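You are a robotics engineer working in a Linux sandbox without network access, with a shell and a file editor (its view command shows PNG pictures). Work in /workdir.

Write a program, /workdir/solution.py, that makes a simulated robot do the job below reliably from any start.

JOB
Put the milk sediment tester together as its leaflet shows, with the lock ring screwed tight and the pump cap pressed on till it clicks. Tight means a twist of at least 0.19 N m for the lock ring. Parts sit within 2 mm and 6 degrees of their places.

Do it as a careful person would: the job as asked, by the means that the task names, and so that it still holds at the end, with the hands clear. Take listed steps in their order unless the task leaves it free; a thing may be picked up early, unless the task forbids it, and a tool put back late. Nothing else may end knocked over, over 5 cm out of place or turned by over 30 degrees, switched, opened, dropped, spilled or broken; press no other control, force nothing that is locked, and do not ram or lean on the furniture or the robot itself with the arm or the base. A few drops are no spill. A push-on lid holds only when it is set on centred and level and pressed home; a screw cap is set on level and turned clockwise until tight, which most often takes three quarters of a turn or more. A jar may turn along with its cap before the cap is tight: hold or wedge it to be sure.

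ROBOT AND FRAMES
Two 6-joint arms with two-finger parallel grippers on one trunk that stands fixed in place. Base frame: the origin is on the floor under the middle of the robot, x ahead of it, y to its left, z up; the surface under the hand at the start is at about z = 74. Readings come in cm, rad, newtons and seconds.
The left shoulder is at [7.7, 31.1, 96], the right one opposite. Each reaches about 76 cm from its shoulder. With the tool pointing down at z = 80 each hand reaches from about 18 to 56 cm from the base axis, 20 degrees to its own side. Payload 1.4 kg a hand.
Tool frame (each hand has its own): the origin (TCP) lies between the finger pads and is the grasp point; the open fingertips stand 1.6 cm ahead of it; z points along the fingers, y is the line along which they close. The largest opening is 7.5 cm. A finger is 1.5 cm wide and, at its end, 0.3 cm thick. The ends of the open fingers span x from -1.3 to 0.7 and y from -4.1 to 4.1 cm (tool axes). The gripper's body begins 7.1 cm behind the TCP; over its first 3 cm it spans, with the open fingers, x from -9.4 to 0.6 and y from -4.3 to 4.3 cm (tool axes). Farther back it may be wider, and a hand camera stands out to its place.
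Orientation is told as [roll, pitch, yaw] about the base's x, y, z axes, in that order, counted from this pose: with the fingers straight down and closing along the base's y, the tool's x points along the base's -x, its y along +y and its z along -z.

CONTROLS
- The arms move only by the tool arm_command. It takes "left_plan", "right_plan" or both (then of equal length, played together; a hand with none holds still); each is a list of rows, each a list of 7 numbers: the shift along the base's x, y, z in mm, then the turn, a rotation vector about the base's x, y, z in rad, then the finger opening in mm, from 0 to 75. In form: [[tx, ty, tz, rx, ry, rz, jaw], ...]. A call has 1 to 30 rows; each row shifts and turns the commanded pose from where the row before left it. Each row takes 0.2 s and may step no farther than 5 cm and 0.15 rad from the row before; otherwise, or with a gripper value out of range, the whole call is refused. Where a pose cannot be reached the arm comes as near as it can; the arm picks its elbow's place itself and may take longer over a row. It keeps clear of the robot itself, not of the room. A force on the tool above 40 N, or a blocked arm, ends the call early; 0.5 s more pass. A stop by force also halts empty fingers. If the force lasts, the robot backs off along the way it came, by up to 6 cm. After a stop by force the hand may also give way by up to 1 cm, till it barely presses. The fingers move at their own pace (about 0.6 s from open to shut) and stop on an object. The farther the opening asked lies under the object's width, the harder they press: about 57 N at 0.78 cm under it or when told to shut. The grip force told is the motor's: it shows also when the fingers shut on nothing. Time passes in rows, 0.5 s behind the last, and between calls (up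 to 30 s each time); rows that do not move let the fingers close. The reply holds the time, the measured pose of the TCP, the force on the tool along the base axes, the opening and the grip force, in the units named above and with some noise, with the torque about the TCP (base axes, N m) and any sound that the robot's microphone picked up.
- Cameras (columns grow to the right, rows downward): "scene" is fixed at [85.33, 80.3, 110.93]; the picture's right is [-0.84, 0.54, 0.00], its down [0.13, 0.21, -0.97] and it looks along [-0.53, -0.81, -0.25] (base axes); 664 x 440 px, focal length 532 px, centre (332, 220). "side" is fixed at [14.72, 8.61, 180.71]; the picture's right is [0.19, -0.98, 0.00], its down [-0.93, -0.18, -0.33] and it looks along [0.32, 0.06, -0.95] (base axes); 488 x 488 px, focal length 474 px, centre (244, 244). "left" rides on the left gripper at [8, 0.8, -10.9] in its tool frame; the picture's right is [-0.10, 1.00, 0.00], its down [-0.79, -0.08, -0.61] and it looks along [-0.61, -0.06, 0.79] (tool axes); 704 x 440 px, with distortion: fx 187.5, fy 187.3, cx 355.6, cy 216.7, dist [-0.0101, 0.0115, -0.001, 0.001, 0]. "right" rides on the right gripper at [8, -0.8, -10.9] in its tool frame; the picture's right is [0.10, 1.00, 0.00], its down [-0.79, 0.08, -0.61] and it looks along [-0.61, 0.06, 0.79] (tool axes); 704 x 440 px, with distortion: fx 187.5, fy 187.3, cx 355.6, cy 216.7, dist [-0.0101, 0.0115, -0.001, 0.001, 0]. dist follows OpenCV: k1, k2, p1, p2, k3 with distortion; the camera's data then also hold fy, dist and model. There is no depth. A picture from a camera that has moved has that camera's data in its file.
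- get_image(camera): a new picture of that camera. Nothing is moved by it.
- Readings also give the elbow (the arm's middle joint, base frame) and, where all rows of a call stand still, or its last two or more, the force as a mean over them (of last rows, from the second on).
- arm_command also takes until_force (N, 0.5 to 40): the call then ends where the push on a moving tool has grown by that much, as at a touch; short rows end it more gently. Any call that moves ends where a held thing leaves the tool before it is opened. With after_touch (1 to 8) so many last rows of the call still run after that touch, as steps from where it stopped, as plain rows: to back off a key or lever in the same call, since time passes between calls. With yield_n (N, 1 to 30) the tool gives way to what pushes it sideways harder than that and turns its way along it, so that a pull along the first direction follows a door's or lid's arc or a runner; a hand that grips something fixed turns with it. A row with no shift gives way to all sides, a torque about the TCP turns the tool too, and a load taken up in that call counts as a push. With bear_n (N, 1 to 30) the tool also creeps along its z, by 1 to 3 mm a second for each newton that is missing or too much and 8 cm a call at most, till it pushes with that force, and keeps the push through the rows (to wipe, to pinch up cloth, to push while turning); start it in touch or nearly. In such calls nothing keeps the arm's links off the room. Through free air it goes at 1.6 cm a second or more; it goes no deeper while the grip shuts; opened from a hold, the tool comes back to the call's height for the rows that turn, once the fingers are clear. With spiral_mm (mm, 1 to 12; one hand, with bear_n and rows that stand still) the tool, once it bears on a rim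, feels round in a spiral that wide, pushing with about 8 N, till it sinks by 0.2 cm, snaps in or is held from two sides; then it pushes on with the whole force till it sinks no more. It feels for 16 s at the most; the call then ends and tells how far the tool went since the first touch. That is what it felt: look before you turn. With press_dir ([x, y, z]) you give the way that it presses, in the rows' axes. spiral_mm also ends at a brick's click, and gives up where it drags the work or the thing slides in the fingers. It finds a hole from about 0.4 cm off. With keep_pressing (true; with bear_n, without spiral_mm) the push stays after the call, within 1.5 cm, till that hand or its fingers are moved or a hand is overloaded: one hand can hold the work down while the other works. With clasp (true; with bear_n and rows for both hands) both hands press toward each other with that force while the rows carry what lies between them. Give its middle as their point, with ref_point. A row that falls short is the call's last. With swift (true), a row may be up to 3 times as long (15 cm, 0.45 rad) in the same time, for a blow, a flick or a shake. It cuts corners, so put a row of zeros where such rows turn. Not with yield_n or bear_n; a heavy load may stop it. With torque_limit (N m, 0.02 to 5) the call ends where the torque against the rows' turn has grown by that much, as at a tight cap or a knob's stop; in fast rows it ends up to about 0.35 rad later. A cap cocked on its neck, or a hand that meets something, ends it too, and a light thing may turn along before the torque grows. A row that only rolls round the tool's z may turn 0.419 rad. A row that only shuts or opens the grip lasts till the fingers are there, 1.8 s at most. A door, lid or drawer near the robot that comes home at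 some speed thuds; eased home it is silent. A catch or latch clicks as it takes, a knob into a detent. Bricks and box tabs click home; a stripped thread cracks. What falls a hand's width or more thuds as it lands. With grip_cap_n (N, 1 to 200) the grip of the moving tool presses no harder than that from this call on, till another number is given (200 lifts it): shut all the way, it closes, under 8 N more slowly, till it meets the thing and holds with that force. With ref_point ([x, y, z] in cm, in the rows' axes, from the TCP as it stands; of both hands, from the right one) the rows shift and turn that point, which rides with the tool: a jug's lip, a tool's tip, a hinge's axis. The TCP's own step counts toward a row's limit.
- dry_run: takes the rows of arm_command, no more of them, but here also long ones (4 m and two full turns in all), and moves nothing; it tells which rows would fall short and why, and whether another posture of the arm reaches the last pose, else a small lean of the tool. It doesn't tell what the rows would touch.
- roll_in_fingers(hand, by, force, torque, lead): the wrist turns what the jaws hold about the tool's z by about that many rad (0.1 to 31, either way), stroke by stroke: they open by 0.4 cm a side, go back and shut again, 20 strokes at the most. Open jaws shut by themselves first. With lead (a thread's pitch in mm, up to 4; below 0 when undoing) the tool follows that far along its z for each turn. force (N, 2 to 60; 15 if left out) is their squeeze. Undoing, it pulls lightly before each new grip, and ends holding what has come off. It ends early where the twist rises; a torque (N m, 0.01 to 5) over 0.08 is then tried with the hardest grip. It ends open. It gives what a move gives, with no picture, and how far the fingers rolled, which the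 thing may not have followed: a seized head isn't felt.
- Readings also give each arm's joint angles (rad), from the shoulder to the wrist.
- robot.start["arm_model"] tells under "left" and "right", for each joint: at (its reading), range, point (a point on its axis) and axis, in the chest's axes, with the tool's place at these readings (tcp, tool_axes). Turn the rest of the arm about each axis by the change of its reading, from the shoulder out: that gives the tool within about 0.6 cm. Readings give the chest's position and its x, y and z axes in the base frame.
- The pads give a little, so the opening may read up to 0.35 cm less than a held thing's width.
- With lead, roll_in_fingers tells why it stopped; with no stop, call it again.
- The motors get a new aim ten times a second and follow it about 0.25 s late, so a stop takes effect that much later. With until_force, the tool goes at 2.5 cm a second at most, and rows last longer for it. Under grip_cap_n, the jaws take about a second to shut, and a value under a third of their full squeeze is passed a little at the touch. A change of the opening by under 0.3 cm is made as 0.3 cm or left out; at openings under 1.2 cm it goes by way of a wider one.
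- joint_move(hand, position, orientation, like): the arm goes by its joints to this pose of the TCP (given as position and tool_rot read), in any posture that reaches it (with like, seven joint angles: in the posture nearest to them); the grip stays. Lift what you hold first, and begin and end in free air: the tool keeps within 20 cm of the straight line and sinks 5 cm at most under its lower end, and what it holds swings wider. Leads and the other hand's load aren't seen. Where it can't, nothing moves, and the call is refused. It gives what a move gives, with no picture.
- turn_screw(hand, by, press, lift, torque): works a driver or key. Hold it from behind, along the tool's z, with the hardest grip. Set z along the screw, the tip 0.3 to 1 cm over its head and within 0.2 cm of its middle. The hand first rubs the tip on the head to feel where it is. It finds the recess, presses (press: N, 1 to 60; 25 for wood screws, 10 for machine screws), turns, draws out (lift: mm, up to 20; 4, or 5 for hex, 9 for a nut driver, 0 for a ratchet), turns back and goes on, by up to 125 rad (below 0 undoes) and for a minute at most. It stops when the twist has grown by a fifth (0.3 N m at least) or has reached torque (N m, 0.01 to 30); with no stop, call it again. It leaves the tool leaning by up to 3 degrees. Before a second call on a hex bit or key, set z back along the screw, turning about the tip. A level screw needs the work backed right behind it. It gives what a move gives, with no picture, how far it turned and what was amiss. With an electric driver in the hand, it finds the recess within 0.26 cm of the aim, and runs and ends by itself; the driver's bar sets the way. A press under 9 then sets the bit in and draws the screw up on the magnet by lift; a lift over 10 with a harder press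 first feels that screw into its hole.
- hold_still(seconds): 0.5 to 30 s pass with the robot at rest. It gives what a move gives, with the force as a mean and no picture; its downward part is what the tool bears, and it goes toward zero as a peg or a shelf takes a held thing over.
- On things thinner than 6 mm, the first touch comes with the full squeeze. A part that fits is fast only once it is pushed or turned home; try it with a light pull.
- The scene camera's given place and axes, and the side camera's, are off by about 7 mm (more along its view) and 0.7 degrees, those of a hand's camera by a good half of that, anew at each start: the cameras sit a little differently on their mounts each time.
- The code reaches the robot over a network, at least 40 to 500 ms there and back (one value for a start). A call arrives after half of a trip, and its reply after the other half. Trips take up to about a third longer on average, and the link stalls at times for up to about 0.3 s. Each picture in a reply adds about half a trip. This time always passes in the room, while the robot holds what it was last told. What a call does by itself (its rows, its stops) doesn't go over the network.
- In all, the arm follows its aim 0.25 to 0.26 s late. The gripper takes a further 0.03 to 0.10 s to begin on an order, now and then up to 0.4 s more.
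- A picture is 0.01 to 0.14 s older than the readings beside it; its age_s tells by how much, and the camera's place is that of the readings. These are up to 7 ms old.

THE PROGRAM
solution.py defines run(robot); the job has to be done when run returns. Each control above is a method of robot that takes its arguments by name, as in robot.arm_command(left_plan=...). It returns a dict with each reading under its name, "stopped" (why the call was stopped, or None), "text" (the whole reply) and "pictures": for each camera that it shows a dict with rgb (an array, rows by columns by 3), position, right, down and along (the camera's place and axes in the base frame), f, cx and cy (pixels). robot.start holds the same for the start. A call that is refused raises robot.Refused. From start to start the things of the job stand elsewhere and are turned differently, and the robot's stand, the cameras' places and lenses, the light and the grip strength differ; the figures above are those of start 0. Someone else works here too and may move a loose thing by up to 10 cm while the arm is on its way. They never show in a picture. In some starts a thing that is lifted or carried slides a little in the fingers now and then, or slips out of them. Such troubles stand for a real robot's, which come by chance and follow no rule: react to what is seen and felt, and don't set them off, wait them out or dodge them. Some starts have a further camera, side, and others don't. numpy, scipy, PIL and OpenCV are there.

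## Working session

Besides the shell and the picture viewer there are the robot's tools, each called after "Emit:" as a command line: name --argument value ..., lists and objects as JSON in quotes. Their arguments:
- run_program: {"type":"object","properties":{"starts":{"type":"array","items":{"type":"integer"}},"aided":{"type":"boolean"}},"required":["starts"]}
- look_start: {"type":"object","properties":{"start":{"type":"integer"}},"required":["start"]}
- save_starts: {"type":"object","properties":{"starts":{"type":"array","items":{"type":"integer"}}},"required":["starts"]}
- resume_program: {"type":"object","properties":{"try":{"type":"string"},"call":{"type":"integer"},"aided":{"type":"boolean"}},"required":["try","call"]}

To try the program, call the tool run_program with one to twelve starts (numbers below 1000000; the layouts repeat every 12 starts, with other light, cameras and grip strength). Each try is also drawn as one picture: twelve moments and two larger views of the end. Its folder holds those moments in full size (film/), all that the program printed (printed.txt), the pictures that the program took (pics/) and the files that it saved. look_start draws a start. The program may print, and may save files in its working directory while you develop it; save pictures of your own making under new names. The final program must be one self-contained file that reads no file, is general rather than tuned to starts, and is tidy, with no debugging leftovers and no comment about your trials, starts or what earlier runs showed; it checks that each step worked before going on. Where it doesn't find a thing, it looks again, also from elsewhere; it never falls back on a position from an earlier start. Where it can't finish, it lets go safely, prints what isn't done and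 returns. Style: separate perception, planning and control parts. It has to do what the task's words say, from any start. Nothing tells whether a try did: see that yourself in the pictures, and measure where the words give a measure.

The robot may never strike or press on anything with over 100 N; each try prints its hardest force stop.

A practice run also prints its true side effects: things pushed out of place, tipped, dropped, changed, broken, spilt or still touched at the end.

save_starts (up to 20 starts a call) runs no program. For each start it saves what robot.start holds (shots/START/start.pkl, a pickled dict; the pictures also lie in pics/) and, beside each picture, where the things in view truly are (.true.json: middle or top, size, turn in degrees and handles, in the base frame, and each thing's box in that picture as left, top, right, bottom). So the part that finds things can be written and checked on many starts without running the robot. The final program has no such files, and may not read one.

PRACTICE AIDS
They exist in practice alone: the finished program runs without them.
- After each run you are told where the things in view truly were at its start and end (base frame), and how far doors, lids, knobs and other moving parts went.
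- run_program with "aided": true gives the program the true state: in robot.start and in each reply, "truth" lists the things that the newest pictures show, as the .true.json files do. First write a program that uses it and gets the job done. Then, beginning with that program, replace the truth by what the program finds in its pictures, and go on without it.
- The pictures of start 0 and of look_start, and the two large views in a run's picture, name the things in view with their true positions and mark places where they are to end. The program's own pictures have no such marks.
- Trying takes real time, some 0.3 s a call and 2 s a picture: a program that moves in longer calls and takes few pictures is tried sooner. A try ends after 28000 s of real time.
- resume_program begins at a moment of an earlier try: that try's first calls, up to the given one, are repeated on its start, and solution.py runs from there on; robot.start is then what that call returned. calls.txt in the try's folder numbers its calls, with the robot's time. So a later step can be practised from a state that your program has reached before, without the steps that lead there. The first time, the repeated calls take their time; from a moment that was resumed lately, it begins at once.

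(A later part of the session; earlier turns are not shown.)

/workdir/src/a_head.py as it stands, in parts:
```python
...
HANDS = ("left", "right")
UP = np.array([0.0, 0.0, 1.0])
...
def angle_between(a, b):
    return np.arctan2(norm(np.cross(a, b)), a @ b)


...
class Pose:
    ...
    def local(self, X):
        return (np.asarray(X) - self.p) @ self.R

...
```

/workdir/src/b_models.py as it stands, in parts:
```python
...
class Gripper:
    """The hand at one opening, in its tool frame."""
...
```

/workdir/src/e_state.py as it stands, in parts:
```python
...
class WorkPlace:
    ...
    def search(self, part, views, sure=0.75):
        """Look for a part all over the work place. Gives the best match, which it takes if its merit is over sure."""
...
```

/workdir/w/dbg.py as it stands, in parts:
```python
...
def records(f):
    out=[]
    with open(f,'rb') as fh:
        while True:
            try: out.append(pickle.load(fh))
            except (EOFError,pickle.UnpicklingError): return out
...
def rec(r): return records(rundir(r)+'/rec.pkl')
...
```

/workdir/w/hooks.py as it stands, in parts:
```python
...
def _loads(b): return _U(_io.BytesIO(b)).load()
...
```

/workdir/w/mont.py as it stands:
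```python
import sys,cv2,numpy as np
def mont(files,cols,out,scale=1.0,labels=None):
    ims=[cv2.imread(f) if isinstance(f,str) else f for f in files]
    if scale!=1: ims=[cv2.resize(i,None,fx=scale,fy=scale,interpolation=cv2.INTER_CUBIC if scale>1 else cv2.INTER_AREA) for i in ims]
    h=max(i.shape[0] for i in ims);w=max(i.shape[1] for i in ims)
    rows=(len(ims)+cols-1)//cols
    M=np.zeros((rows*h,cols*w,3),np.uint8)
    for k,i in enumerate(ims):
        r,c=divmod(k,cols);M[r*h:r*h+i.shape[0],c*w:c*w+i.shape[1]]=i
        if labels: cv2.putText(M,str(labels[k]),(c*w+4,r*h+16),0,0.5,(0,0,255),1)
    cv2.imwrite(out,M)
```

```bash
cd /workdir; cat src/g_control.py; cat w/hooks.py; cat w/ed.py; cat w/dbg.py
```

```text
# ======================================================================================
# Control: the robot's hands
# ======================================================================================

STILL = np.zeros(6)


class Link:
    """The line to the robot. It keeps the latest readings and what has been heard."""

    def __init__(self, robot):
        self.robot, self.readings, self.sounds = robot, robot.start, []

    def call(self, name, **arguments):
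        try:
            reply = getattr(self.robot, name)(**arguments)
        except self.robot.Refused as refusal:
            raise Failure(f"the robot refused {name}: {refusal}") from None
        self.sounds += [line for line in reply["text"].splitlines() if line.startswith("heard")]
        if "left_position" in reply:
            self.readings = reply
        return reply

    def rest(self, seconds=0.5):
        self.call("hold_still", seconds=seconds)

    def tool(self, name):
        roll, pitch, yaw = self.readings[name + "_tool_rot"]
        return Pose(self.readings[name + "_position"], tool_axes(yaw, -pitch, roll))


def paced(arm, curve, speed):
    """Joint angles for the rows of a move along a curve that starts and ends gently; speed is in cm a row."""
    curve = np.vstack([np.linspace(a, b, 6, endpoint=False) for a, b in zip(curve, curve[1:])] + [curve[-1]])
    tools = arm.forward(curve)
    steps = np.array([tools[k + 1].minus(tools[k]) for k in range(len(curve) - 1)])
    effort = np.maximum(norm(steps[:, :3], axis=1) / speed, norm(steps[:, 3:], axis=1) / min(0.11, 0.06 * speed))
    effort = np.r_[0, np.cumsum(effort + 1e-9)]
    n = int(np.ceil(effort[-1])) + (2 if effort[-1] > 2 else 0)
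    pace = np.minimum(np.minimum(np.arange(n) + 1, n - np.arange(n)), 3)
    at = np.r_[0, np.cumsum(pace)] / pace.sum() * effort[-1]
    return np.stack([np.interp(at, effort, joint) for joint in curve.T], 1)


class Hand:
    """One arm with its gripper and camera. Poses are true ones; joints are as the robot reads them."""
    BACKLASH = deg([0.18, 0, 0, 0, 0.2, 0])  # how far a link trails its motor
    SLIM = 1.5  # the opening at which idle fingers are least in the way

    def __init__(self, link, name):
        start = link.readings
        self.link, self.name, self.side = link, name, 1 if name == "left" else -1
        self.arm = Arm(start["arm_model"][name], np.array(start["chest position"]))
        self.first_shot = start["pictures"][name], link.tool(name), self.opening
        self.stated_mount = link.tool(name).inverse @ View(start["pictures"][name]).pose
        self.errors = ArmErrors(self.arm, self.stated_mount)
        self.jaw, self.slack, self.asked = 7.5, np.zeros(6), np.zeros(3)
        self.motors, self.heeded = self.arm.inverse(link.tool(name)), start
        self.other = self.load = None
        self.tried = []  # poses that it has worked from on the present part; another attempt prefers others

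    def reading(self, what):
        return np.array(self.link.readings[f"{self.name}_{what}"], float)

    @property
    def opening(self):
        return float(self.reading("opening"))

    def heed(self, tool):
        """Take in a new reading of the tool's pose."""
        motors = self.arm.inverse(tool)
        self.slack = (self.slack + motors - self.motors).clip(-self.BACKLASH, self.BACKLASH)
        self.motors, self.heeded = motors, self.link.readings

    @property
    def joints(self):
        if self.heeded is not self.link.readings:
            self.heed(self.link.tool(self.name))
        return self.motors - self.slack

    @property
    def pose(self):
        return self.errors.tool(self.joints)

    @property
    def strain(self):
        """How far the command is ahead of the tool; only its changes mean something."""
        return self.asked - self.link.tool(self.name).p

    def picture(self):
        picture = self.link.call("get_image", camera=self.name)["pictures"][self.name]
        self.heed(self.link.tool(self.name))
        self.heed(View(picture).pose @ self.stated_mount.inverse)
        return picture

    def view(self, picture=None):
        other = Body(Gripper(self.other.opening), self.other.pose)
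        return HandView(picture or self.picture(), self.errors, self.joints, Gripper(self.opening), [other])

    def calibrate_camera(self):
        self.set_jaw(self.SLIM)
        self.errors.mount = camera_mount([self.first_shot, (self.picture(), self.arm.forward(self.motors), self.opening)])

    def command(self, steps, **options):
        """Shift and turn the commanded pose by these steps. Gives the reason of a stop, if there is one."""
        self.asked = self.asked + np.sum(steps, 0)[:3]
        rows = [[*(10 * step[:3]).tolist(), *step[3:].tolist(), 10 * self.jaw] for step in np.array(steps)]
        for k in range(0, len(rows), 30):
            stopped = self.link.call("arm_command", **{self.name + "_plan": rows[k:k + 30]}, **options)["stopped"]
            if stopped:
                return stopped

    def steps(self, curve, speed):
        poses = self.arm.forward(paced(self.arm, curve, speed))
        return [poses[k + 1].minus(poses[k]) for k in range(len(poses.p) - 1)]

    def run_free(self, steps):
        """Make a move on which nothing should stop the hand, and in which it should keep what it holds."""
        stopped = self.command([*steps, STILL, STILL])
        if self.load is not None and not self.holds(self.load):
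            raise Failure("it slipped out of the fingers")
        if stopped:
            raise Failure(f"the {self.name} arm was stopped: {stopped}")

    def move(self, curve, speed=3.0):
        self.run_free(self.steps(np.vstack([self.joints, curve]), speed))

    def glide(self, goal, speed=1.0):
        """Move the tool to a pose in a straight line."""
        start = self.pose
        step = goal.minus(start)
        shares = np.linspace(0, 1, 2 + int(norm(step[:3]) / 2))[1:]
        self.move([self.errors.readings_for(start.stepped(share * step)) for share in shares], speed)

    def settle(self, goal, tolerance):
        """Correct the command, against the joints' friction and sag, until the readings show the tool at the goal."""
        if norm(goal.p - self.pose.p) > 0.8 or norm(goal.minus(self.pose)[3:]) > 0.05:
            self.glide(goal)
        easy = self.strain
        for _ in range(10):
            miss = goal.minus(self.pose)
            askew = norm(miss[3:]) > 0.014
            if not askew and (np.abs(miss[:3]) < tolerance).all():
                return
            if norm(self.strain - easy) > 1.6:
                self.shift(easy - self.strain)
                raise Failure("something is in the hand's way")
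            self.run_free([miss * np.repeat([0.85, askew], 3) / max(1, norm(miss[:3]), 10 * norm(miss[3:]))])
        if (self.strain - easy)[2] < -0.3:
            self.shift(easy - self.strain)

    def sink(self, point, rim, depth, play):
        """Lower a point of the tool to depth under the middle of a rim, in short steps that keep it in line.

        It gives up gently at whatever is in the way, and takes its weight off that again.
        """
        easy, waits = self.strain, 0
        for _ in range(40):
            offset, lag = self.pose.apply(point) - rim, (easy - self.strain)[2]
            if offset[2] < 0.04 - depth or lag > 0.75:
                break
            wait = 0 < offset[2] < 0.3 and norm(offset[:2]) > play and waits < 5
            down = 0 if wait else min(0.13 + 0.25 * abs(offset[2]), 0.6, offset[2] + depth + 0.06) + 0.3 * max(lag, 0)
            self.shift(np.r_[-0.65 * offset[:2], -down])
            waits += wait
            if (self.pose.apply(point) - rim)[2] < offset[2] - 0.1:
                easy = self.strain
        if (easy - self.strain)[2] > 0.5:
            self.shift(easy - self.strain - 0.1 * UP)

    def shift(self, step):
        self.run_free([np.r_[step, 0, 0, 0]])

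    def await_fingers(self):
        for _ in range(10):
            before = self.opening
            self.link.rest()
            if abs(self.opening - before) < 0.03:
                break

    def set_jaw(self, opening):
        opening = float(min(opening, 7.5))
        if abs(opening - self.jaw) > 0.01:
            options = {"grip_cap_n": 20} if opening < self.jaw else {}
            self.jaw = opening
            self.command([STILL] * 3, **options)
            self.await_fingers()

    def shut(self, force):
        self.jaw = 0.0
        self.command([STILL] * 5, grip_cap_n=force)
        self.await_fingers()

    def twist(self, axis_point):
        """The torque on the tool about an upright axis through this point, in N m."""
        lever = (self.pose.p - axis_point) / 100
        return (self.reading("ft_torque") + np.cross(lever, self.reading("wrist_force")))[2]

    def holds(self, part):
        return -0.45 < self.opening - part.grip.width < 0.35
# development hooks, executed in the namespace of the solution
import pickle as _pk, io as _io, time as _time, os as _os, traceback as _tb
np.set_printoptions(precision=2,suppress=True,linewidth=200)
_G=globals()
class _P(_pk.Pickler):
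    def persistent_id(s,o):
        if isinstance(o,type) and _G.get(o.__name__) is o: return ('g',o.__name__)
        if id(o) in _CONST: return ('g',_CONST[id(o)])
        if isinstance(o,np.ndarray) and o.ndim==3 and o.shape[0]>300:
            return ('pic',_PICS.get(_sig(o))) if o.dtype==np.uint8 else ('drop',0)
        if o is _S.get('robot') and o is not None: return ('robot',0)
    def reducer_override(s,o):
        if isinstance(o,Gripper): return Gripper,(o.half*2,)
        if isinstance(o,View): return _new,(type(o),),{k:v for k,v in o.__dict__.items() if k not in('image','field','features')}
        if type(o).__name__ in _G and _G[type(o).__name__] is type(o): return _new,(type(o),),o.__dict__
        return NotImplemented
def _new(c): return object.__new__(c)
class _U(_pk.Unpickler):
    def persistent_load(s,p):
        if p[0]=='g': return _G[p[1]]
        if p[0]=='pic': return cv2.imread(p[1])[:,:,::-1].copy() if p[1] else None
        if p[0]=='robot': return _S.get('robot')
_CONST={id(v):k for k,v in list(_G.items()) if isinstance(v,(Turned,Group,Colour)) or k=='_new'}
_PICS={};_S={'truth':{},'calls':0,'n':0}
def _sig(a): return hash(a[::16,::16].tobytes())
def _dumps(o): f=_io.BytesIO();_P(f).dump(o);return f.getvalue()
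def _loads(b): return _U(_io.BytesIO(b)).load()
def _log(*a):
    _print('[%d %.0fs]'%(_S['calls'],_S['A'].link.readings['time']),*a,file=_S.setdefault('log',None) or _S.__setitem__('log',open('log.txt','w')) or _S['log'],flush=True)
import builtins as _bi
_print=_bi.print
def _both(*a): _log(*a);_print('[%d]'%_S['calls'],*a,flush=True)
def _err(part):
    t=_S['truth'].get(part.name)
    if t is None or part.pose is None: return ''
    P=_S['A'].place;s=' est-true %s tilt %.0f/%s'%(np.round((part.middle-t['centre']-_S.get('bias',0))*10,1),np.degrees(angle_between(part.pose.axis,UP)),t.get('tilt'))
    return s
def _wrap(cls,name,after=None,snap=False,before=None):
    f=getattr(cls,name)
    def g(self,*a,**k):
        if before: before(self,*a,**k)
        if snap:
            _S['n']+=1;_pk.dump((_S['n'],name,_dumps((self,a,k)),dict(_S['truth'])),_S['snap']);_S['snap'].flush()
        r=f(self,*a,**k)
        if after: after(r,self,*a,**k)
        return r
    setattr(cls,name,g)
def _install_hooks():
    def call(r,link,name,**k):
        _S['calls']+=1
        for t in r.get('truth') or []: _S['truth'][t['name']]=t
        if name=='get_image':
            c=k['camera'];_os.makedirs('im',exist_ok=True);fn=_os.path.abspath('im/%d_%s.png'%(_S['calls'],c));rgb=r['pictures'][c]['rgb'];cv2.imwrite(fn,rgb[:,:,::-1],[cv2.IMWRITE_PNG_COMPRESSION,1]);_PICS[_sig(rgb)]=fn
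        if r.get('stopped'): _log('STOP',r['stopped'][:90])
        for l in r['text'].splitlines():
            if l.startswith('heard'): _log(l)
        _pk.dump((_S['calls'],name,k,{a:b for a,b in r.items() if a not in('pictures','truth','text')}),_S['rec'])
    _wrap(Link,'call',call)
    def off(P,part): return '%s'%np.round((part.pose.p-P.seat_of(part).p)*10,1)
    _wrap(WorkPlace,'calibrate',lambda r,P,v:_log('#%d calibrate'%_S['n'],r and P.foot.pose.p,P.leaflet is not None),True)
    _wrap(WorkPlace,'search',lambda r,P,p,v,*a:_log('#%d search'%_S['n'],p.name,len(v),'%.2f'%r[0],r[1] and r[1].p,_err(p)),True)
    _wrap(WorkPlace,'track',lambda r,P,p,v,*a,**k:_log('#%d track'%_S['n'],p.name,r,'%.2f'%p.merit(v,P.others(p)),_err(p)),True)
    def held(r,P,p,v):
        t=_S['truth'].get(p.name);tr=''
        if t: tr='true off %s'%np.round((np.array(t['centre'])-UP*(p.shape.height/2+p.seat)-_S['foot'](P))*10,1)
        _log('#%d held'%_S['n'],p.name[:6],'%.2f'%(r and p.merit(v,P.others(p))),'off',off(P,p),'tilt %.1f/%s'%(np.degrees(angle_between(p.pose.axis,UP)),t and t.get('tilt')),tr if len(v)>1 else _err(p),'in hand',p.in_hand and p.in_hand.p)
    _wrap(WorkPlace,'track_held',held,True)
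    _wrap(WorkPlace,'inspect',held if 0 else lambda r,P,p,v:held(r,P,p,v),True)
    def foot(P):
        c=P.foot.pose.p.copy();c[2]=74
        if abs(heading_of(P.foot.pose.R[:,0]))<0.1: c[:2]=np.round(c[:2])
        return c
    _S['foot']=foot
    def tr(part,r):
        if r.hand is None or not np.isfinite(r.cost): return
        g=part.pose@r.hold;_log('PLAN',part.name,'cost %.1f'%r.cost,r.hand.name,'hd %.0f tilt %.0f'%(np.degrees(heading_of(g.R[:,1]))-90,np.degrees(angle_between(g.axis,-UP))),'stage',r.stage and r.stage.p)
    f=_G['plan_transfer']
    def pt(*a): r=f(*a);tr(*r);return r
    _G['plan_transfer']=pt
    _wrap(Hand,'shut',lambda r,h,f:_log('shut',h.name,h.opening,*(['ring %.2f'%(_S['A'].place.parts[5].pose.p[2]-BENCH)] if h.load is None else [])))
    _wrap(WorkPlace,'check_stack',before=lambda P,v:P.stack and _log('top merit %.2f'%P.stack[-1].merit(v,P.others(P.stack[-1]))))
    def ck(A):
        part=A.place.next_part;tag='%s%s'%(part.name.split()[0],'F' if part in A.place.stack else '');_log('==== checkpoint',tag)
        open('ck_%d.pkl'%_S['calls'],'wb').write(_pk.dumps((_dumps(A),_S['calls'],_S['truth'],_PICS)))
    _wrap(Assembler,'advance',before=ck)
    _wrap(Assembler,'wind_up',lambda r,A,h,arc,p,t:_log('wind_up',r,'need %.2f'%t,'got %.2f'%h.twist(p)))
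    if '_extra_hooks' in _G: _extra_hooks()
def _run(robot,resume=None):
    _G['print']=_both;_install_hooks();_S.update(robot=robot,snap=open('snaps.pkl','wb'),rec=open('rec.pkl','wb'));t0=_time.time()
    for t in robot.start.get('truth') or []: _S['truth'][t['name']]=t
    if resume:
        b,_S['calls'],tr,pics=_pk.load(open(resume,'rb'));_PICS.update(pics);_S['truth']={**tr,**_S['truth']};A=_loads(b)
        for h in A.hands: _PICS[_sig(h.first_shot[0]['rgb'])]=[v for v in pics.values() if v.endswith('0_%s.png'%h.name)][0]
        fresh={p.name:p for p in parts_in_order()}
        for p in A.place.parts:
            for k in('grip','gates','clarity','core','probes','colour'): setattr(p,k,getattr(fresh[p.name],k))
            p.__dict__.setdefault('to_fasten',p.shape in(LOCK,CAP))
        for p in A.place.parts: p.__dict__.setdefault('doubt',.6);p.__dict__.setdefault('centrings',0)
        for h in A.hands: h.__dict__.setdefault('tried',[]);h.__dict__.setdefault('asked',np.zeros(3))
        A.__dict__.setdefault('random',np.random.default_rng(0))
        Assembler.survey=lambda s:None
    else:
        _os.makedirs('im',exist_ok=True)
        for c in HANDS:
            fn=_os.path.abspath('im/0_%s.png'%c);rgb=robot.start['pictures'][c]['rgb'];cv2.imwrite(fn,rgb[:,:,::-1]);_PICS[_sig(rgb)]=fn
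        A=Assembler(robot)
    _S['A']=A
    try: A.run()
    except _Done: pass
    except Exception: _tb.print_exc(file=__import__('sys').stdout)
    if _S['truth'] and A.place.foot is not None:
        _both('TRUE off',*['%s %s'%(p.name[:4],np.round((np.array(_S['truth'][p.name]['centre'])-UP*(p.shape.height/2+p.seat)-_S['foot'](A.place))*10).astype(int)) for p in A.place.parts if p.name in _S['truth']])
    _S['rec'].flush();_both('END real %.0fs cpu %.0fs stack %d'%(_time.time()-t0,_time.process_time(),len(A.place.stack)))
class _Done(BaseException): pass
def sub(f,old,new):
    p='/workdir/src/'+f+'.py' if '/' not in f else f;s=open(p).read();assert s.count(old)==1,(f,s.count(old),old[:60]);open(p,'w').write(s.replace(old,new))
def between(f,a,b,new):
    p='/workdir/src/'+f+'.py' if '/' not in f else f;s=open(p).read();assert s.count(a)==1,(a,s.count(a));i=s.index(a);j=s.index(b,i) if b else len(s);open(p,'w').write(s[:i]+new+s[j:])
from lib import *
import time
exec(compile(open('/workdir/w/hooks.py').read(),'hooks','exec'))
_CONST={id(v):k for k,v in list(globals().items()) if isinstance(v,(Turned,Group,Colour)) or k=='_new'}
def records(f):
    out=[]
    with open(f,'rb') as fh:
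        while True:
            try: out.append(pickle.load(fh))
            except (EOFError,pickle.UnpicklingError): return out
def rundir(r): return glob.glob(f'/workdir/runs/{r}')[0]
SN={}
def snap(r,n):
    if r not in SN: SN[r]={s[0]:s for s in records(rundir(r)+'/snaps.pkl')}
    s=SN[r][n];P,a,k=_loads(s[2]);return P,a,k,s[3]
def rec(r): return records(rundir(r)+'/rec.pkl')
START=pickle.load(open('/workdir/shots/5/start.pkl','rb'))
ARMS={n:Arm(START['arm_model'][n],np.array(START['chest position'])) for n in HANDS}
def rpose(r,n):
    roll,pitch,yaw=r[n+'_tool_rot'];return Pose(r[n+'_position'],tool_axes(yaw,-pitch,roll))
S_=_S;loads=_loads
import os
def refresh(P):
    fresh={p.name:p for p in parts_in_order()}
    for p in P.parts:
        for k in('grip','gates','clarity','core','probes','colour'): setattr(p,k,getattr(fresh[p.name],k))
        p.__dict__.setdefault('doubt',0.15)
```

```bash
cd /workdir; cut -c1-210 runs/043_start134/log.txt | sed -n 1,140p
```

```text
[46 74s] #1 calibrate [51.73 -4.89 73.96] True
[46 74s] #2 search filter pad 12 1.11 [42.78  9.03 76.32]  est-true [-2.   0.4  1.2] tilt 6/0
[46 74s] #3 search seal ring 12 0.99 [ 58.26 -14.79  73.92]  est-true [-2.   2.1 -0.8] tilt 3/0
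[46 74s] #4 search lock ring 12 1.14 [ 48.91 -28.32  74.  ]  est-true [-2.1  1.9  0.5] tilt 2/0
[46 74s] #5 search pump cap 12 1.08 [ 39.39 -15.81  76.38]  est-true [-1.7  1.3  0.6] tilt 89/89
[46 74s] #6 search drain insert 12 1.28 [39.33 20.18 74.04]  est-true [-1.7 -0.2  0.9] tilt 0/0
[46 74s] #7 search tester barrel 12 0.94 [ 39.84 -34.61  74.02]  est-true [-1.4  2.9  0.2] tilt 0/0
[46 74s] ==== checkpoint drain
[54 120s] #8 search sieve disc 14 0.74 [58.47 -4.6  74.27]  est-true [  66.7 -138.7  -16.5] tilt 14/49
[54 120s] ==== checkpoint drain
[54 120s] PLAN drain insert cost 0.0 left hd -14 tilt 35 stage None
[60 161s] #9 track drain insert True 1.19  est-true [-3.8  0.8  0.3] tilt 0/0
[63 165s] #10 track drain insert True 1.13  est-true [-4.2  0.9  0.3] tilt 0/0
[66 169s] #11 track drain insert True 1.10  est-true [-3.7  0.8  0.3] tilt 0/0
[68 174s] shut left 4.44
[70 176s] #12 held drain  0.99 off [-127.3  251.8  -31.1] tilt 0.2/1  est-true [-3.  -0.1 -0. ] tilt 0/1 in hand [ 1.04 -0.03  2.71]
[78 187s] #13 held drain  0.87 off [-0.5 -0.1 40.4] tilt 0.3/0 true off [-1.   0.  40.5] in hand [1.16 0.01 2.57]
[85 196s] #14 held drain  0.96 off [-1.2 -0.3 16.3] tilt 1.6/1 true off [-1.   0.  16.5] in hand [ 1.21 -0.01  2.5 ]
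[100 214s] #15 held drain  1.00 off [ 0.3 -0.2  2.5] tilt 0.3/0 true off [1.  0.  2.5] in hand [1.24 0.02 2.43]
[106 221s] #16 held drain  1.20 off [ 0.1 -1.2 -0.1] tilt 1.0/0 true off [ 0.   0.  -0.5] in hand [1.24 0.02 2.43]
[106 221s] ==== checkpoint sieve
[106 221s] PLAN sieve disc cost 8.3 right hd 1 tilt 23 stage [37.73 -2.89 74.  ]
[112 235s] #17 track sieve disc True 0.00  est-true [  66.7 -138.7  -16.5] tilt 14/49
[115 239s] #18 track sieve disc True 0.00  est-true [  66.7 -138.7  -16.5] tilt 14/49
[128 256s] #19 track sieve disc True 0.00  est-true [  66.7 -138.7  -16.5] tilt 14/49
[130 262s] shut right 1.0
[130 262s] sieve disc: the fingers missed it
[130 262s] ==== checkpoint sieve
[145 297s] #20 held sieve  0.44 off [-0.3  0.5 -0.7] tilt 0.9/49 true off [ -3. 142. -58.] in hand [0.27 0.14 2.19]
[153 322s] #21 search sieve disc 4 0.94 [51.31 -4.73 81.17]  est-true [  -3.3 -140.3   52.6] tilt 14/49
[153 322s] ==== checkpoint sieve
[153 322s] PLAN sieve disc cost 0.3 right hd -21 tilt 21 stage None
[159 345s] #22 track sieve disc True 0.79  est-true [  -2.8 -141.7   51.1] tilt 10/49
[163 351s] #23 track sieve disc True 0.67  est-true [  -8.  -141.6   54.6] tilt 7/49
[168 357s] #24 track sieve disc True 0.82  est-true [  -6.7 -141.3   52.1] tilt 0/49
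[169 361s] sieve disc: it lies otherwise than it seemed
[169 361s] ==== checkpoint sieve
[169 361s] PLAN sieve disc cost 0.6 left hd -0 tilt 35 stage None
[175 374s] #25 track sieve disc True 0.77  est-true [  -3.8 -141.    50.1] tilt 0/49
[179 379s] #26 track sieve disc True 0.71  est-true [  -3.8 -141.    50.1] tilt 0/49
[186 388s] #27 track sieve disc True 0.54  est-true [  -3.8 -141.    50.1] tilt 0/49
[188 392s] shut left 4.33
[188 392s] sieve disc: the fingers missed it
[188 392s] ==== checkpoint sieve
[202 420s] #28 held sieve  0.40 off [-0.   0.6 -0.3] tilt 0.2/49 true off [ -3. 142. -58.] in hand [0.75 0.04 2.21]
[210 445s] #29 search sieve disc 4 0.87 [51.45 -4.7  81.16]  est-true [  -3.1 -140.    52.5] tilt 13/49
[210 445s] ==== checkpoint sieve
[210 445s] PLAN sieve disc cost 0.4 left hd -40 tilt 35 stage None
[216 470s] #30 track sieve disc False 0.24  est-true [  -3.1 -140.    52.5] tilt 13/49
[217 473s] sieve disc: it is no longer where it was seen
[217 473s] ==== checkpoint sieve
[226 492s] #31 held sieve  0.31 off [-0.3  0.6 -0.1] tilt 0.6/49 true off [ -3. 142. -58.] in hand [0.75 0.04 2.21]
[234 519s] #32 search sieve disc 4 0.80 [50.98  9.2  75.91]  est-true [-3.5  0.7 -1.7] tilt 50/49
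[234 519s] ==== checkpoint sieve
[234 519s] PLAN sieve disc cost 2.0 left hd -1 tilt 15 stage None
[240 547s] #33 track sieve disc True 0.53  est-true [-3.4 -0.5 -1. ] tilt 49/49
[243 551s] #34 track sieve disc True 0.66  est-true [-3.  -0.5 -1.5] tilt 50/49
[247 556s] #35 track sieve disc True 0.81  est-true [-3.8 -0.4 -1.3] tilt 52/49
[249 561s] shut left 3.44
[251 563s] #36 held sieve  0.55 off [ -1.7 138.3 -39.1] tilt 36.4/36  est-true [-0.6 -0.7 -1.5] tilt 36/36 in hand [ 0.38 -0.02  2.22]
[257 574s] top merit 1.18
[259 574s] #37 held sieve  0.84 off [-1.4  1.5 33.5] tilt 4.0/5 true off [-2.  2. 33.] in hand [0.68 0.01 1.92]
[263 580s] #38 held sieve  0.76 off [ 0.5 -1.5 35. ] tilt 1.2/2 true off [ 0. -1. 35.] in hand [0.71 0.05 1.92]
[271 589s] #39 held sieve  0.60 off [1.5 0.1 8.6] tilt 1.6/2 true off [1. 0. 9.] in hand [0.71 0.02 1.97]
[281 600s] #40 held sieve  0.73 off [ 3.  -1.2  3.2] tilt 2.1/3 true off [ 3. -1.  3.] in hand [0.75 0.05 1.96]
[284 603s] #41 held sieve  0.65 off [ 1.7 -0.4  3.3] tilt 2.0/3 true off [ 1. -1.  3.] in hand [0.75 0.06 1.97]
[289 609s] #42 held sieve  0.83 off [ 0.6 -0.7 14.3] tilt 1.1/3 true off [ 0. -1. 14.] in hand [0.72 0.09 1.95]
[294 614s] #43 held sieve  0.62 off [ 1.5 -0.7  7.3] tilt 1.9/3 true off [ 1. -1.  8.] in hand [0.66 0.06 2.05]
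[302 623s] #44 held sieve  0.64 off [ 2.6 -1.3  3.2] tilt 2.8/4 true off [ 2. -1.  4.] in hand [0.64 0.05 2.06]
[305 626s] #45 held sieve  0.75 off [ 1.6 -0.6  3.4] tilt 2.5/3 true off [ 1. -1.  4.] in hand [0.65 0.06 2.06]
[309 630s] #46 held sieve  0.78 off [-0.6 -0.6 15.1] tilt 1.9/2 true off [-1.  0. 15.] in hand [0.7  0.04 1.95]
[314 636s] #47 held sieve  0.60 off [ 1.  -1.5  7.9] tilt 1.2/3 true off [ 1. -1.  8.] in hand [0.72 0.05 1.99]
[324 648s] #48 held sieve  0.63 off [ 4.2 -2.8  3.7] tilt 1.9/3 true off [ 4. -3.  4.] in hand [0.66 0.06 2.04]
[327 650s] #49 held sieve  0.63 off [ 1.9 -1.6  5. ] tilt 1.1/3 true off [ 1. -2.  5.] in hand [0.64 0.03 2.02]
[331 655s] #50 held sieve  0.78 off [ 0.5 -2.5 15.6] tilt 0.3/1 true off [ 0. -2. 15.] in hand [0.75 0.04 1.92]
[337 661s] #51 held sieve  0.65 off [ 0.5 -1.8  8.9] tilt 1.0/1 true off [ 0. -2.  9.] in hand [ 0.63 -0.01  2.06]
[344 669s] #52 held sieve  0.67 off [0.9 1.4 3.4] tilt 2.6/1 true off [0. 1. 4.] in hand [0.78 0.06 1.97]
[347 672s] #53 held sieve  0.68 off [-0.4  1.7  5.3] tilt 2.8/1 true off [0. 1. 5.] in hand [0.81 0.06 1.88]
[351 676s] #54 held sieve  0.75 off [ 0.5 -0.7 13.3] tilt 2.3/3 true off [ 0. -1. 13.] in hand [0.69 0.04 1.99]
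[356 682s] #55 held sieve  0.55 off [ 1.4 -0.   8.1] tilt 3.0/4 true off [1. 0. 8.] in hand [0.66 0.05 2.05]
[368 696s] #56 held sieve  0.72 off [ 0.2 -0.7  3.3] tilt 3.5/4 true off [0. 0. 4.] in hand [0.7  0.04 1.97]
[374 704s] #57 held sieve  0.84 off [0.  0.6 0. ] tilt 0.9/0 true off [0. 1. 0.] in hand [0.7  0.04 1.97]
[374 704s] ==== checkpoint seal
[374 704s] PLAN seal ring cost 0.4 right hd -10 tilt 28 stage None
[380 717s] #58 track seal ring False -0.01  est-true [49.  28.1 -0.8] tilt 3/0
[381 720s] seal ring: it is no longer where it was seen
[381 720s] ==== checkpoint seal
[393 752s] #59 search seal ring 2 1.14 [ 53.21 -17.5   74.  ]  est-true [-1.9  1.  -0. ] tilt 1/0
[393 752s] ==== checkpoint seal
[393 752s] PLAN seal ring cost 0.0 right hd 14 tilt 30 stage None
[398 764s] #60 track seal ring True 1.11  est-true [-2.   1.5 -0.3] tilt 0/0
[403 771s] #61 track seal ring True 1.12  est-true [-2.6  2.  -0.5] tilt 0/0
[408 777s] #62 track seal ring True 1.07  est-true [-2.6  1.8 -0.2] tilt 0/0
[410 782s] shut right 4.33
[412 784s] #63 held seal r 1.18 off [  12.8 -123.9  -58.9] tilt 0.9/1  est-true [-0.8  2.2 -1.3] tilt 1/1 in hand [0.53 0.01 2.22]
[418 796s] top merit 1.12
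[420 796s] #64 held seal r 1.04 off [ 0.8 -1.9 40.3] tilt 0.4/1 true off [ 1. -1. 40.] in hand [ 0.61 -0.02  2.08]
[428 806s] #65 held seal r 1.02 off [-1.1  1.6 11.4] tilt 0.6/1 true off [-1.  2. 11.] in hand [0.61 0.01 2.08]
[440 821s] #66 held seal r 0.84 off [ 1.3 -0.3  0.4] tilt 2.0/0 true off [2. 0. 1.] in hand [ 0.67 -0.05  2.16]
[452 835s] #67 held seal r 0.97 off [0.  0.7 3. ] tilt 1.0/0 true off [1. 1. 3.] in hand [ 0.66 -0.03  2.07]
[458 842s] #68 held seal r 1.05 off [-0.1  1.  -0.1] tilt 0.8/0 true off [1. 1. 0.] in hand [ 0.66 -0.03  2.07]
[458 842s] ==== checkpoint filter
[458 842s] PLAN filter pad cost 0.5 right hd 40 tilt 24 stage None
[465 857s] #69 track filter pad True 1.08  est-true [-4.3  0.2  0. ] tilt 0/0
[471 865s] #70 track filter pad True 0.97  est-true [-3.2  0.   0. ] tilt 0/0
[476 871s] #71 track filter pad True 0.76  est-true [-3.7  0.6 -0.2] tilt 0/0
[478 876s] shut right 3.31
[480 878s] #72 held filter 0.42 off [-93.6 137.2 -40.7] tilt 1.9/2  est-true [-4.3 -0.7  0.8] tilt 2/2 in hand [0.78 0.   1.62]
[487 891s] top merit 1.05
[489 891s] #73 held filter 0.56 off [-0.4 -0.1 29.4] tilt 1.0/2 true off [ 0.  1. 30.] in hand [ 0.79 -0.02  1.62]
[495 898s] #74 held filter 0.61 off [-0.3  0.  11.9] tilt 1.8/2 true off [ 0.  1. 12.] in hand [0.81 0.02 1.62]
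[499 903s] #75 held filter 0.76 off [0.4 0.2 8. ] tilt 2.9/2 true off [1. 1. 8.] in hand [0.82 0.01 1.65]
[505 910s] #76 held filter 0.84 off [ 2.1 -4.7  4.5] tilt 3.5/12 true off [ 2. -4.  3.] in hand [0.82 0.01 1.65]
[505 910s] filter pad: it does not sit properly
[505 910s] ==== checkpoint filter
[508 919s] shut left 0.0 ring -0.00
[533 952s] ==== checkpoint filter
[544 972s] #77 held filter 0.93 off [ 3.1 -1.6  1.4] tilt 5.2/8 true off [ 3. -1.  2.] in hand [0.82 0.01 1.65]
[544 972s] ==== checkpoint filter
[547 981s] shut left 0.0 ring -0.00
[568 1012s] ==== checkpoint filter
[577 1028s] #78 held filter 1.04 off [ 0.3 -0.4 -0. ] tilt 0.4/0 true off [1. 0. 0.] in hand [0.82 0.01 1.65]
[577 1028s] ==== checkpoint tester
[577 1028s] PLAN tester barrel cost 0.0 right hd -10 tilt 45 stage None
[583 1044s] #79 track tester barrel True 1.17  est-true [ 0.9  0.9 -0.1] tilt 0/0
[586 1048s] #80 track tester barrel True 1.13  est-true [ 1.3  0.7 -0. ] tilt 0/0
[590 1054s] #81 track tester barrel True 1.05  est-true [1.4 0.8 0.2] tilt 0/0
[592 1058s] shut right 3.74
[594 1061s] #82 held tester 0.93 off [-121.3 -299.1  -64.3] tilt 0.8/1  est-true [1.7 1.  0.3] tilt 1/1 in hand [4.88 0.01 5.79]
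[600 1072s] top merit 1.00
[602 1072s] #83 held tester 0.94 off [ 2.5 -4.8 33.7] tilt 0.6/1 true off [ 2. -5. 34.] in hand [4.89 0.   5.77]
[606 1078s] #84 held tester 0.96 off [ 0.9  0.6 34.3] tilt 0.4/1 true off [ 1.  1. 35.] in hand [ 4.89 -0.    5.77]
[614 1088s] #85 held tester 0.90 off [0.4 0.9 9.5] tilt 0.4/1 true off [ 0.  1. 10.] in hand [4.89 0.   5.75]
[620 1094s] #86 held tester 0.92 off [-0.6  0.1  2.5] tilt 0.2/1 true off [-1.  1.  3.] in hand [4.9  0.   5.74]
[626 1102s] #87 held tester 0.97 off [-0.5  0.1  0.3] tilt 0.2/0 true off [0. 1. 0.] in hand [4.9  0.   5.74]
[626 1102s] ==== checkpoint lock
[626 1102s] PLAN lock ring cost 1.0 right hd 0 tilt 57 stage None
[633 1118s] #88 track lock ring True 1.03  est-true [-0.5  1.   0.3] tilt 0/0
[636 1123s] #89 track lock ring True 0.87  est-true [ 1.5  1.  -0.3] tilt 1/0
[639 1127s] #90 track lock ring True 0.97  est-true [-0.1  0.8  0.2] tilt 0/0
```

```bash
cd /workdir/w; export OMP_NUM_THREADS=1 OPENBLAS_NUM_THREADS=1; cat t30.py; python t30.py 043_start134 right 489 506; python t30.py 043_start134 left 271 310
```

```text
from dbg import *
R=rec(sys.argv[1]);h=sys.argv[2];a,b=int(sys.argv[3]),int(sys.argv[4]);arm=ARMS[h];p0=None
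for n,name,k,r in R:
    if h+'_position' not in r or not a<=n<=b: continue
    p=rpose(r,h);p0=p0 or p;d=p.minus(p0);rows=np.array(k.get(h+'_plan',np.zeros((1,7))));s=rows[:,:6].sum(0)
    print(n,name[:4],'%.1f'%r['time'],len(rows),'cmd',s[:3].round(0),np.degrees(s[3:]).round(0),'at',(d[:3]*10).round(1),np.degrees(d[3:]).round(1),'F',r[h+'_wrist_force'],'T',r[h+'_ft_torque'],r[h+'_opening'],(r['stopped'] or '')[:60])
490 arm_ 894.6 3 cmd [ 0.  0. -6.] [0. 0. 0.] at [0. 0. 0.] [0. 0. 0.] F [0.6, -0.5, 1.7] T [-0.04, 0.04, -0.02] 3.31 
491 arm_ 895.9 3 cmd [-0.  0. -5.] [0. 0. 0.] at [ 0.8  0.2 -4.1] [0.1 0.1 0. ] F [-0.3, 0.7, 0.3] T [0.0, 0.0, -0.03] 3.31 
492 arm_ 897.2 3 cmd [-1.  0. -4.] [0. 0. 0.] at [ 0.1  0.2 -8. ] [0.1 0.2 0.1] F [-0.5, 0.3, 0.9] T [0.0, 0.03, -0.02] 3.31 
493 arm_ 898.5 3 cmd [-0.  0. -3.] [0. 0. 0.] at [ -1.    0.  -12.3] [-0.   0.4  0.1] F [-0.3, 0.2, -0.3] T [-0.02, 0.02, -0.03] 3.31 
496 arm_ 901.5 3 cmd [ 0.  0. -2.] [0. 0. 0.] at [ -0.3   0.2 -13.7] [0.2 0.1 0.1] F [1.2, 0.2, 0.5] T [-0.04, 0.02, -0.03] 3.31 
497 arm_ 902.8 3 cmd [ 0.  0. -2.] [0. 0. 0.] at [ -0.7   0.4 -15.7] [0.1 0.2 0.1] F [0.7, -0.6, 0.3] T [-0.01, 0.02, -0.01] 3.31 
500 arm_ 905.5 3 cmd [0. 0. 0.] [0. 0. 0.] at [  0.8   0.4 -13.9] [ 0.1 -0.   0. ] F [1.3, 0.6, 1.5] T [-0.1, 0.06, -0.02] 3.72 
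501 hold 906.7 1 cmd [0. 0. 0.] [0. 0. 0.] at [  0.8   0.4 -14. ] [ 0.1 -0.   0. ] F [0.8, 0.1, 1.3] T [-0.05, 0.01, 0.01] 3.72 
502 arm_ 908.8 7 cmd [-8. -7. 38.] [-0.  0.  0.] at [-10.7  -7.   13. ] [-0.2  1.2  0. ] F [0.2, -0.3, -1.3] T [0.02, -0.06, -0.03] 3.72 
503 hold 909.9 1 cmd [0. 0. 0.] [0. 0. 0.] at [-10.7  -7.   13.1] [-0.2  1.2  0. ] F [-0.3, 0.2, -0.7] T [0.02, -0.03, 0.0] 3.72 
506 arm_ 915.6 17 cmd [-216. -271.  108.] [ -6.  18. -45.] at [-223.4 -276.9  127.9] [ -6.1  18.5 -44.2] F [0.7, 0.6, 0.9] T [0.02, -0.04, -0.01] 3.72 
272 arm_ 591.4 3 cmd [-1. -0. -2.] [0. 0. 0.] at [0. 0. 0.] [0. 0. 0.] F [-0.9, -0.5, -0.2] T [0.03, 0.04, -0.01] 3.44 
273 arm_ 592.7 3 cmd [-1. -1.  0.] [0. 0. 0.] at [-1.1 -0.6 -1.2] [0.  0.1 0. ] F [1.0, -0.4, 0.6] T [0.01, 0.02, 0.02] 3.44 
274 arm_ 594.0 3 cmd [-0. -1.  0.] [0. 0. 0.] at [-1.2 -0.8 -1.9] [ 0.1  0.2 -0. ] F [-0.6, 0.0, 1.4] T [0.02, 0.0, -0.01] 3.44 
275 arm_ 595.2 3 cmd [-0. -1.  0.] [0. 0. 0.] at [-1.3 -0.8 -1.9] [ 0.1  0.2 -0. ] F [-0.9, 0.6, -0.4] T [0.05, -0.02, 0.0] 3.44 
276 arm_ 596.5 3 cmd [-0. -1.  0.] [0. 0. 0.] at [-1.6 -1.2 -1.9] [0.1 0.2 0.1] F [0.6, -0.4, 0.8] T [0.0, 0.0, -0.03] 3.44 
277 arm_ 597.8 3 cmd [-0. -1.  0.] [0. 0. 0.] at [-1.5 -2.1 -2.2] [-0.2  0.2  0.1] F [0.2, 0.8, 1.0] T [0.0, -0.02, -0.01] 3.44 
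278 arm_ 599.1 3 cmd [-0. -0. -1.] [0. 0. 0.] at [-0.5 -2.7 -1.9] [-0.4 -0.   0.2] F [0.8, 0.6, 0.6] T [0.03, -0.01, -0.01] 3.44 
279 arm_ 600.3 3 cmd [-1.  0. -2.] [0. 0. 0.] at [-0.5 -3.7 -3.4] [-0.6 -0.3  0.2] F [2.6, -0.6, 1.4] T [0.05, 0.02, 0.03] 3.44 
282 arm_ 603.0 3 cmd [0. 0. 8.] [0. 0. 0.] at [-1.7 -2.2 -2.9] [-0.4  0.1  0.1] F [-1.0, -0.2, -0.4] T [-0.06, -0.1, -0.03] 3.44 
285 arm_ 606.1 4 cmd [-1.  0. 11.] [-1.  2. -1.] at [-6.3 -2.3  5.5] [-1.   2.4 -0.4] F [-1.7, 0.9, -0.2] T [0.02, -0.05, -0.02] 3.44 
286 arm_ 607.4 3 cmd [5. 1. 2.] [-1. -1.  0.] at [ 0.7 -2.1 12.8] [-1.6  1.3 -0.2] F [0.2, -0.8, 0.5] T [0.04, -0.03, -0.02] 3.44 
287 arm_ 608.7 3 cmd [-1.  1. -4.] [0. 0. 0.] at [-0.7 -0.4  7.7] [-1.5  1.6 -0.1] F [0.4, 0.0, 0.6] T [0.02, 0.02, 0.02] 3.44 
290 arm_ 611.3 3 cmd [-0.  0. -4.] [0. 0. 0.] at [-0.7 -0.3  4.8] [-1.6  1.4 -0.1] F [0.9, -0.2, -0.3] T [0.02, -0.03, 0.02] 3.44 
291 arm_ 612.6 3 cmd [ 0.  0. -3.] [0. 0. 0.] at [-0.1 -0.6  4.4] [-1.7  1.3 -0.2] F [-0.4, 0.2, 0.3] T [0.02, 0.04, 0.03] 3.44 
292 arm_ 613.9 3 cmd [-0.  0. -4.] [0. 0. 0.] at [-0.4 -0.7  0.8] [-1.7  1.2 -0.1] F [-0.2, -0.8, -0.5] T [0.02, 0.04, 0.03] 3.44 
295 arm_ 616.8 3 cmd [-1.  0. -2.] [0. 0. 0.] at [-0.3 -0.6 -0.1] [-1.7  1.2 -0.1] F [0.3, 0.0, 0.7] T [0.03, 0.05, 0.02] 3.44 
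296 arm_ 618.0 3 cmd [-1.  0.  0.] [0. 0. 0.] at [-1.1 -0.1 -1.5] [-1.7  1.3 -0.1] F [0.5, 0.1, -0.4] T [0.05, -0.02, 0.01] 3.44 
297 arm_ 619.3 3 cmd [-0. -0. -1.] [0. 0. 0.] at [-0.9 -0.1 -1.8] [-1.7  1.2 -0.1] F [0.2, -0.3, 0.2] T [0.0, -0.01, 0.05] 3.44 
298 arm_ 620.7 3 cmd [-0. -0. -2.] [0. 0. 0.] at [-0.4 -0.7 -3. ] [-1.9  0.9 -0.2] F [0.1, -0.4, 1.3] T [0.04, 0.0, 0.03] 3.44 
299 arm_ 621.9 3 cmd [-1.  0. -1.] [0. 0. 0.] at [ 0.  -1.1 -3.1] [-2.   0.7 -0.1] F [1.4, -1.2, 1.5] T [0.08, 0.03, 0.03] 3.44 
300 arm_ 623.2 3 cmd [-1.  0. -2.] [0. 0. 0.] at [-0.2 -1.4 -3.3] [-2.2  0.5 -0.2] F [2.2, -1.1, 1.4] T [0.07, 0.04, 0.04] 3.44 
303 arm_ 626.1 3 cmd [0. 0. 8.] [0. 0. 0.] at [-1.  -0.8 -2.8] [-2.1  0.7 -0.2] F [1.4, -1.7, -1.2] T [-0.04, -0.06, -0.02] 3.44 
306 arm_ 629.2 4 cmd [-1. -0. 11.] [ 1.  1. -0.] at [-5.4  1.5  6.6] [-1.   2.7 -0.3] F [-1.1, 1.4, -1.9] T [-0.04, -0.05, -0.01] 3.44 
307 arm_ 630.5 3 cmd [ 3. -2.  1.] [-1. -1. -0.] at [-2.3 -1.4  8.2] [-1.6  1.8 -0.4] F [2.1, -0.6, -0.2] T [0.07, 0.05, 0.04] 3.44 
310 arm_ 633.1 3 cmd [ 1. -0. -4.] [0. 0. 0.] at [-1.  -1.8  8.1] [-1.8  1.4 -0.3] F [1.0, 0.0, 0.4] T [0.02, 0.02, -0.01] 3.44 
```

```bash
cd /workdir/w; export OMP_NUM_THREADS=1 OPENBLAS_NUM_THREADS=1; cat > t60.py <<'E'
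from dbg import *
import re
for d in sorted(glob.glob('/workdir/runs/0[34]*_start*')):
    if not os.path.exists(d+'/snaps.pkl') or not os.path.exists(d+'/log.txt'): continue
    ns={s[0] for s in records(d+'/snaps.pkl') if s[1]=='inspect'}
    out=[]
    for l in open(d+'/log.txt'):
        m=re.search(r'#(\d+) held (\S+).*? (-?\d\.\d\d) off',l)
        if m and int(m.group(1)) in ns: out.append(m.group(2)[:2]+' '+m.group(3))
    print(d.split('/')[-1],*out)
E
python t60.py
```

```text
030_start5
031_start0 dr 1.25 si 0.97 se 1.12 fi 0.96 te 1.13 lo 0.85 pu 0.96
031_start3 dr 1.22 si 1.01 se 1.12 fi 0.95 te 1.10 lo 0.90 pu 0.95
031_start4 dr 1.24 si 0.88 se 1.12 fi 0.95 te 1.12 lo 0.87
031_start5 dr 1.18 si 0.96 se 1.14 fi 0.90 te 1.08 lo 0.94 pu 0.92
032_start1 dr 1.22 si 0.71 se 0.99
032_start2 dr 1.23
032_start4 dr 1.17 si 0.76 se 0.91 fi 0.94 te 0.87 lo 0.83
032_start6 dr 1.23 si 0.95 se 0.26 se 0.22 se 0.28
033_start120
033_start121
033_start122
033_start123
033_start124
033_start125
033_start126
033_start127
033_start128
033_start129
033_start130
033_start131
034_start6
035_start0
036_start1 fi 0.86
037_start1 dr 1.20 si 1.07 se 0.98 fi 1.01 te 0.79 lo 0.95 lo 1.04 lo 1.05 lo 1.05 pu 1.10
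037_start2 dr 1.27 si 1.11 se 1.01 fi 0.99 fi 0.59 fi 0.88 fi 0.91 fi 0.91 fi 0.87 fi 0.87 fi 0.92
037_start4 dr 1.20 si 1.06
037_start7 dr 1.26 si 1.02 se 1.02 se 0.84 fi 0.98 te 0.86 lo 0.89 pu 1.11
038_start2
039_start2 fi 1.07
040_start2 fi 1.06 fi 1.06 fi 1.05 fi 1.06 fi 1.07 fi 1.07
041_start2 fi 1.03 fi 1.02 fi 1.03 fi 1.02 fi 1.04 fi 1.03
042_start2 fi 1.07 fi 1.04 fi 1.10 fi 1.08 fi 1.08 fi 1.04
043_start134 dr 1.20 si 0.44 si 0.40 si 0.31 si 0.84 se 1.05 fi 0.84 fi 0.93 fi 1.04 te 0.97 lo 0.90 pu 0.98
043_start136 dr 1.21 si 0.92 se 1.04 fi 1.00 te 1.00 lo 0.95 pu 1.10
043_start138 dr 1.20 si 0.86
043_start140 dr 1.25 si 1.08 se 0.96 fi 1.06 te 0.91 lo 0.98 pu 1.13
043_start141 dr 1.20 si 0.89 se 1.04 fi 1.07 te 0.98 lo 0.86 pu 1.16
043_start142 dr 1.18 si 1.08 se 1.01 fi 1.03 te 0.93 lo 0.85 pu 1.10
```

```bash
cd /workdir/w; export OMP_NUM_THREADS=1 OPENBLAS_NUM_THREADS=1; cat > t61.py <<'E'
from dbg import *
import re
for d in sorted(glob.glob('/workdir/runs/0[34]*_start*')):
    if not os.path.exists(d+'/snaps.pkl') or not os.path.exists(d+'/log.txt'): continue
    S={s[0]:s for s in records(d+'/snaps.pkl')}
    L={}
    for l in open(d+'/log.txt'):
        m=re.search(r'^\[(\d+).*#(\d+) held (\S+).*? (-?\d\.\d\d) off \[(.*?)\]',l)
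        if m: L[int(m.group(2))]=(int(m.group(1)),m.group(3),np.array(m.group(5).split(),float))
    R={r[0]:r for r in records(d+'/rec.pkl')}
    for n,s in S.items():
        if s[1]=='inspect' and n-1 in L and S[n-1][1]=='track_held' and L[n-1][1] in('sieve','filter'):
            try: P,a,k=_loads(s[2])
            except Exception as e: continue
            p=a[0];c=p.in_hand.local(Gripper.CORNER);rim={'sieve':4,'filter':8}[L[n-1][1]]
            call=L[n-1][0];h=[x for x in HANDS if x+'_plan' in R[call+1][2]]
            if not h: continue
            h=h[0];before=[R[c_][3] for c_ in range(call-3,call+1) if h+'_position' in R[c_][3]][-1]
            mv=(np.array(R[call+1][3][h+'_position'])-before[h+'_position'])*10
            print(d.split('/')[-1],L[n-1][1],'tilt %.0f'%np.degrees(angle_between(p.in_hand.axis,-UP)),'corner',(c*10).round(1),'bottom over rim %.1f'%(L[n-1][2][2]-rim),'corner over rim %.1f'%(L[n-1][2][2]-rim+10*c[2]),'on opening',mv.round(1),'then',L[n][2])
E
python t61.py
```

```text
(no output)
```

```bash
cd /workdir/w; export OMP_NUM_THREADS=1 OPENBLAS_NUM_THREADS=1; sed -i 's/except Exception as e: continue/except Exception as e: print(d,repr(e));continue/' t61.py; python t61.py | head -5; sed -n 1,12p lib.py; python - <<'E'
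from dbg import *
S=records('/workdir/runs/043_start134/snaps.pkl');print([(s[0],s[1]) for s in S][50:60])
R=records('/workdir/runs/043_start134/rec.pkl');print([(r[0],r[1],list(r[2])) for r in R[366:374]])
E
```

```text
/workdir/runs/031_start0 NameError("name '_loads' is not defined")
/workdir/runs/031_start0 NameError("name '_loads' is not defined")
/workdir/runs/031_start3 NameError("name '_loads' is not defined")
/workdir/runs/031_start3 NameError("name '_loads' is not defined")
/workdir/runs/031_start4 NameError("name '_loads' is not defined")
import glob,pickle,sys
sys.path.insert(0,'/workdir/w')
for _f in sorted(glob.glob('/workdir/src/*.py')): exec(compile(open(_f).read(),_f,'exec'))
from mont import mont
np.set_printoptions(precision=2,suppress=True,linewidth=200)
def zoomv(v,c,half,outlines=(),out=480,gam=0.75,found=False):
    "virtual upright pinhole view centred on c"
    c=np.array(c,float);z=c-v.pose.p;dist=norm(z);z=z/dist;x=unit(np.cross(z,UP));V=np.array([x,np.cross(z,x),z]).T
    f=out/2/(half/dist);g=(np.arange(out)-out/2)/f
    D=np.stack([*np.meshgrid(g,g),np.ones((out,out))],-1)@V.T
    uv=v.project(v.pose.p+D*10).astype(np.float32)
    im=cv2.remap(v.rgb[:,:,::-1].copy(),uv,None,cv2.INTER_CUBIC);im=(255*(im/255.)**gam).astype(np.uint8)
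[(51, 'track_held'), (52, 'track_held'), (53, 'track_held'), (54, 'track_held'), (55, 'track_held'), (56, 'track_held'), (57, 'inspect'), (58, 'track'), (59, 'search'), (60, 'track')]
[(367, 'get_image', ['camera']), (368, 'get_image', ['camera']), (369, 'arm_command', ['left_plan']), (370, 'hold_still', ['seconds']), (371, 'arm_command', ['left_plan']), (372, 'hold_still', ['seconds']), (373, 'get_image', ['camera']), (374, 'get_image', ['camera'])]
```

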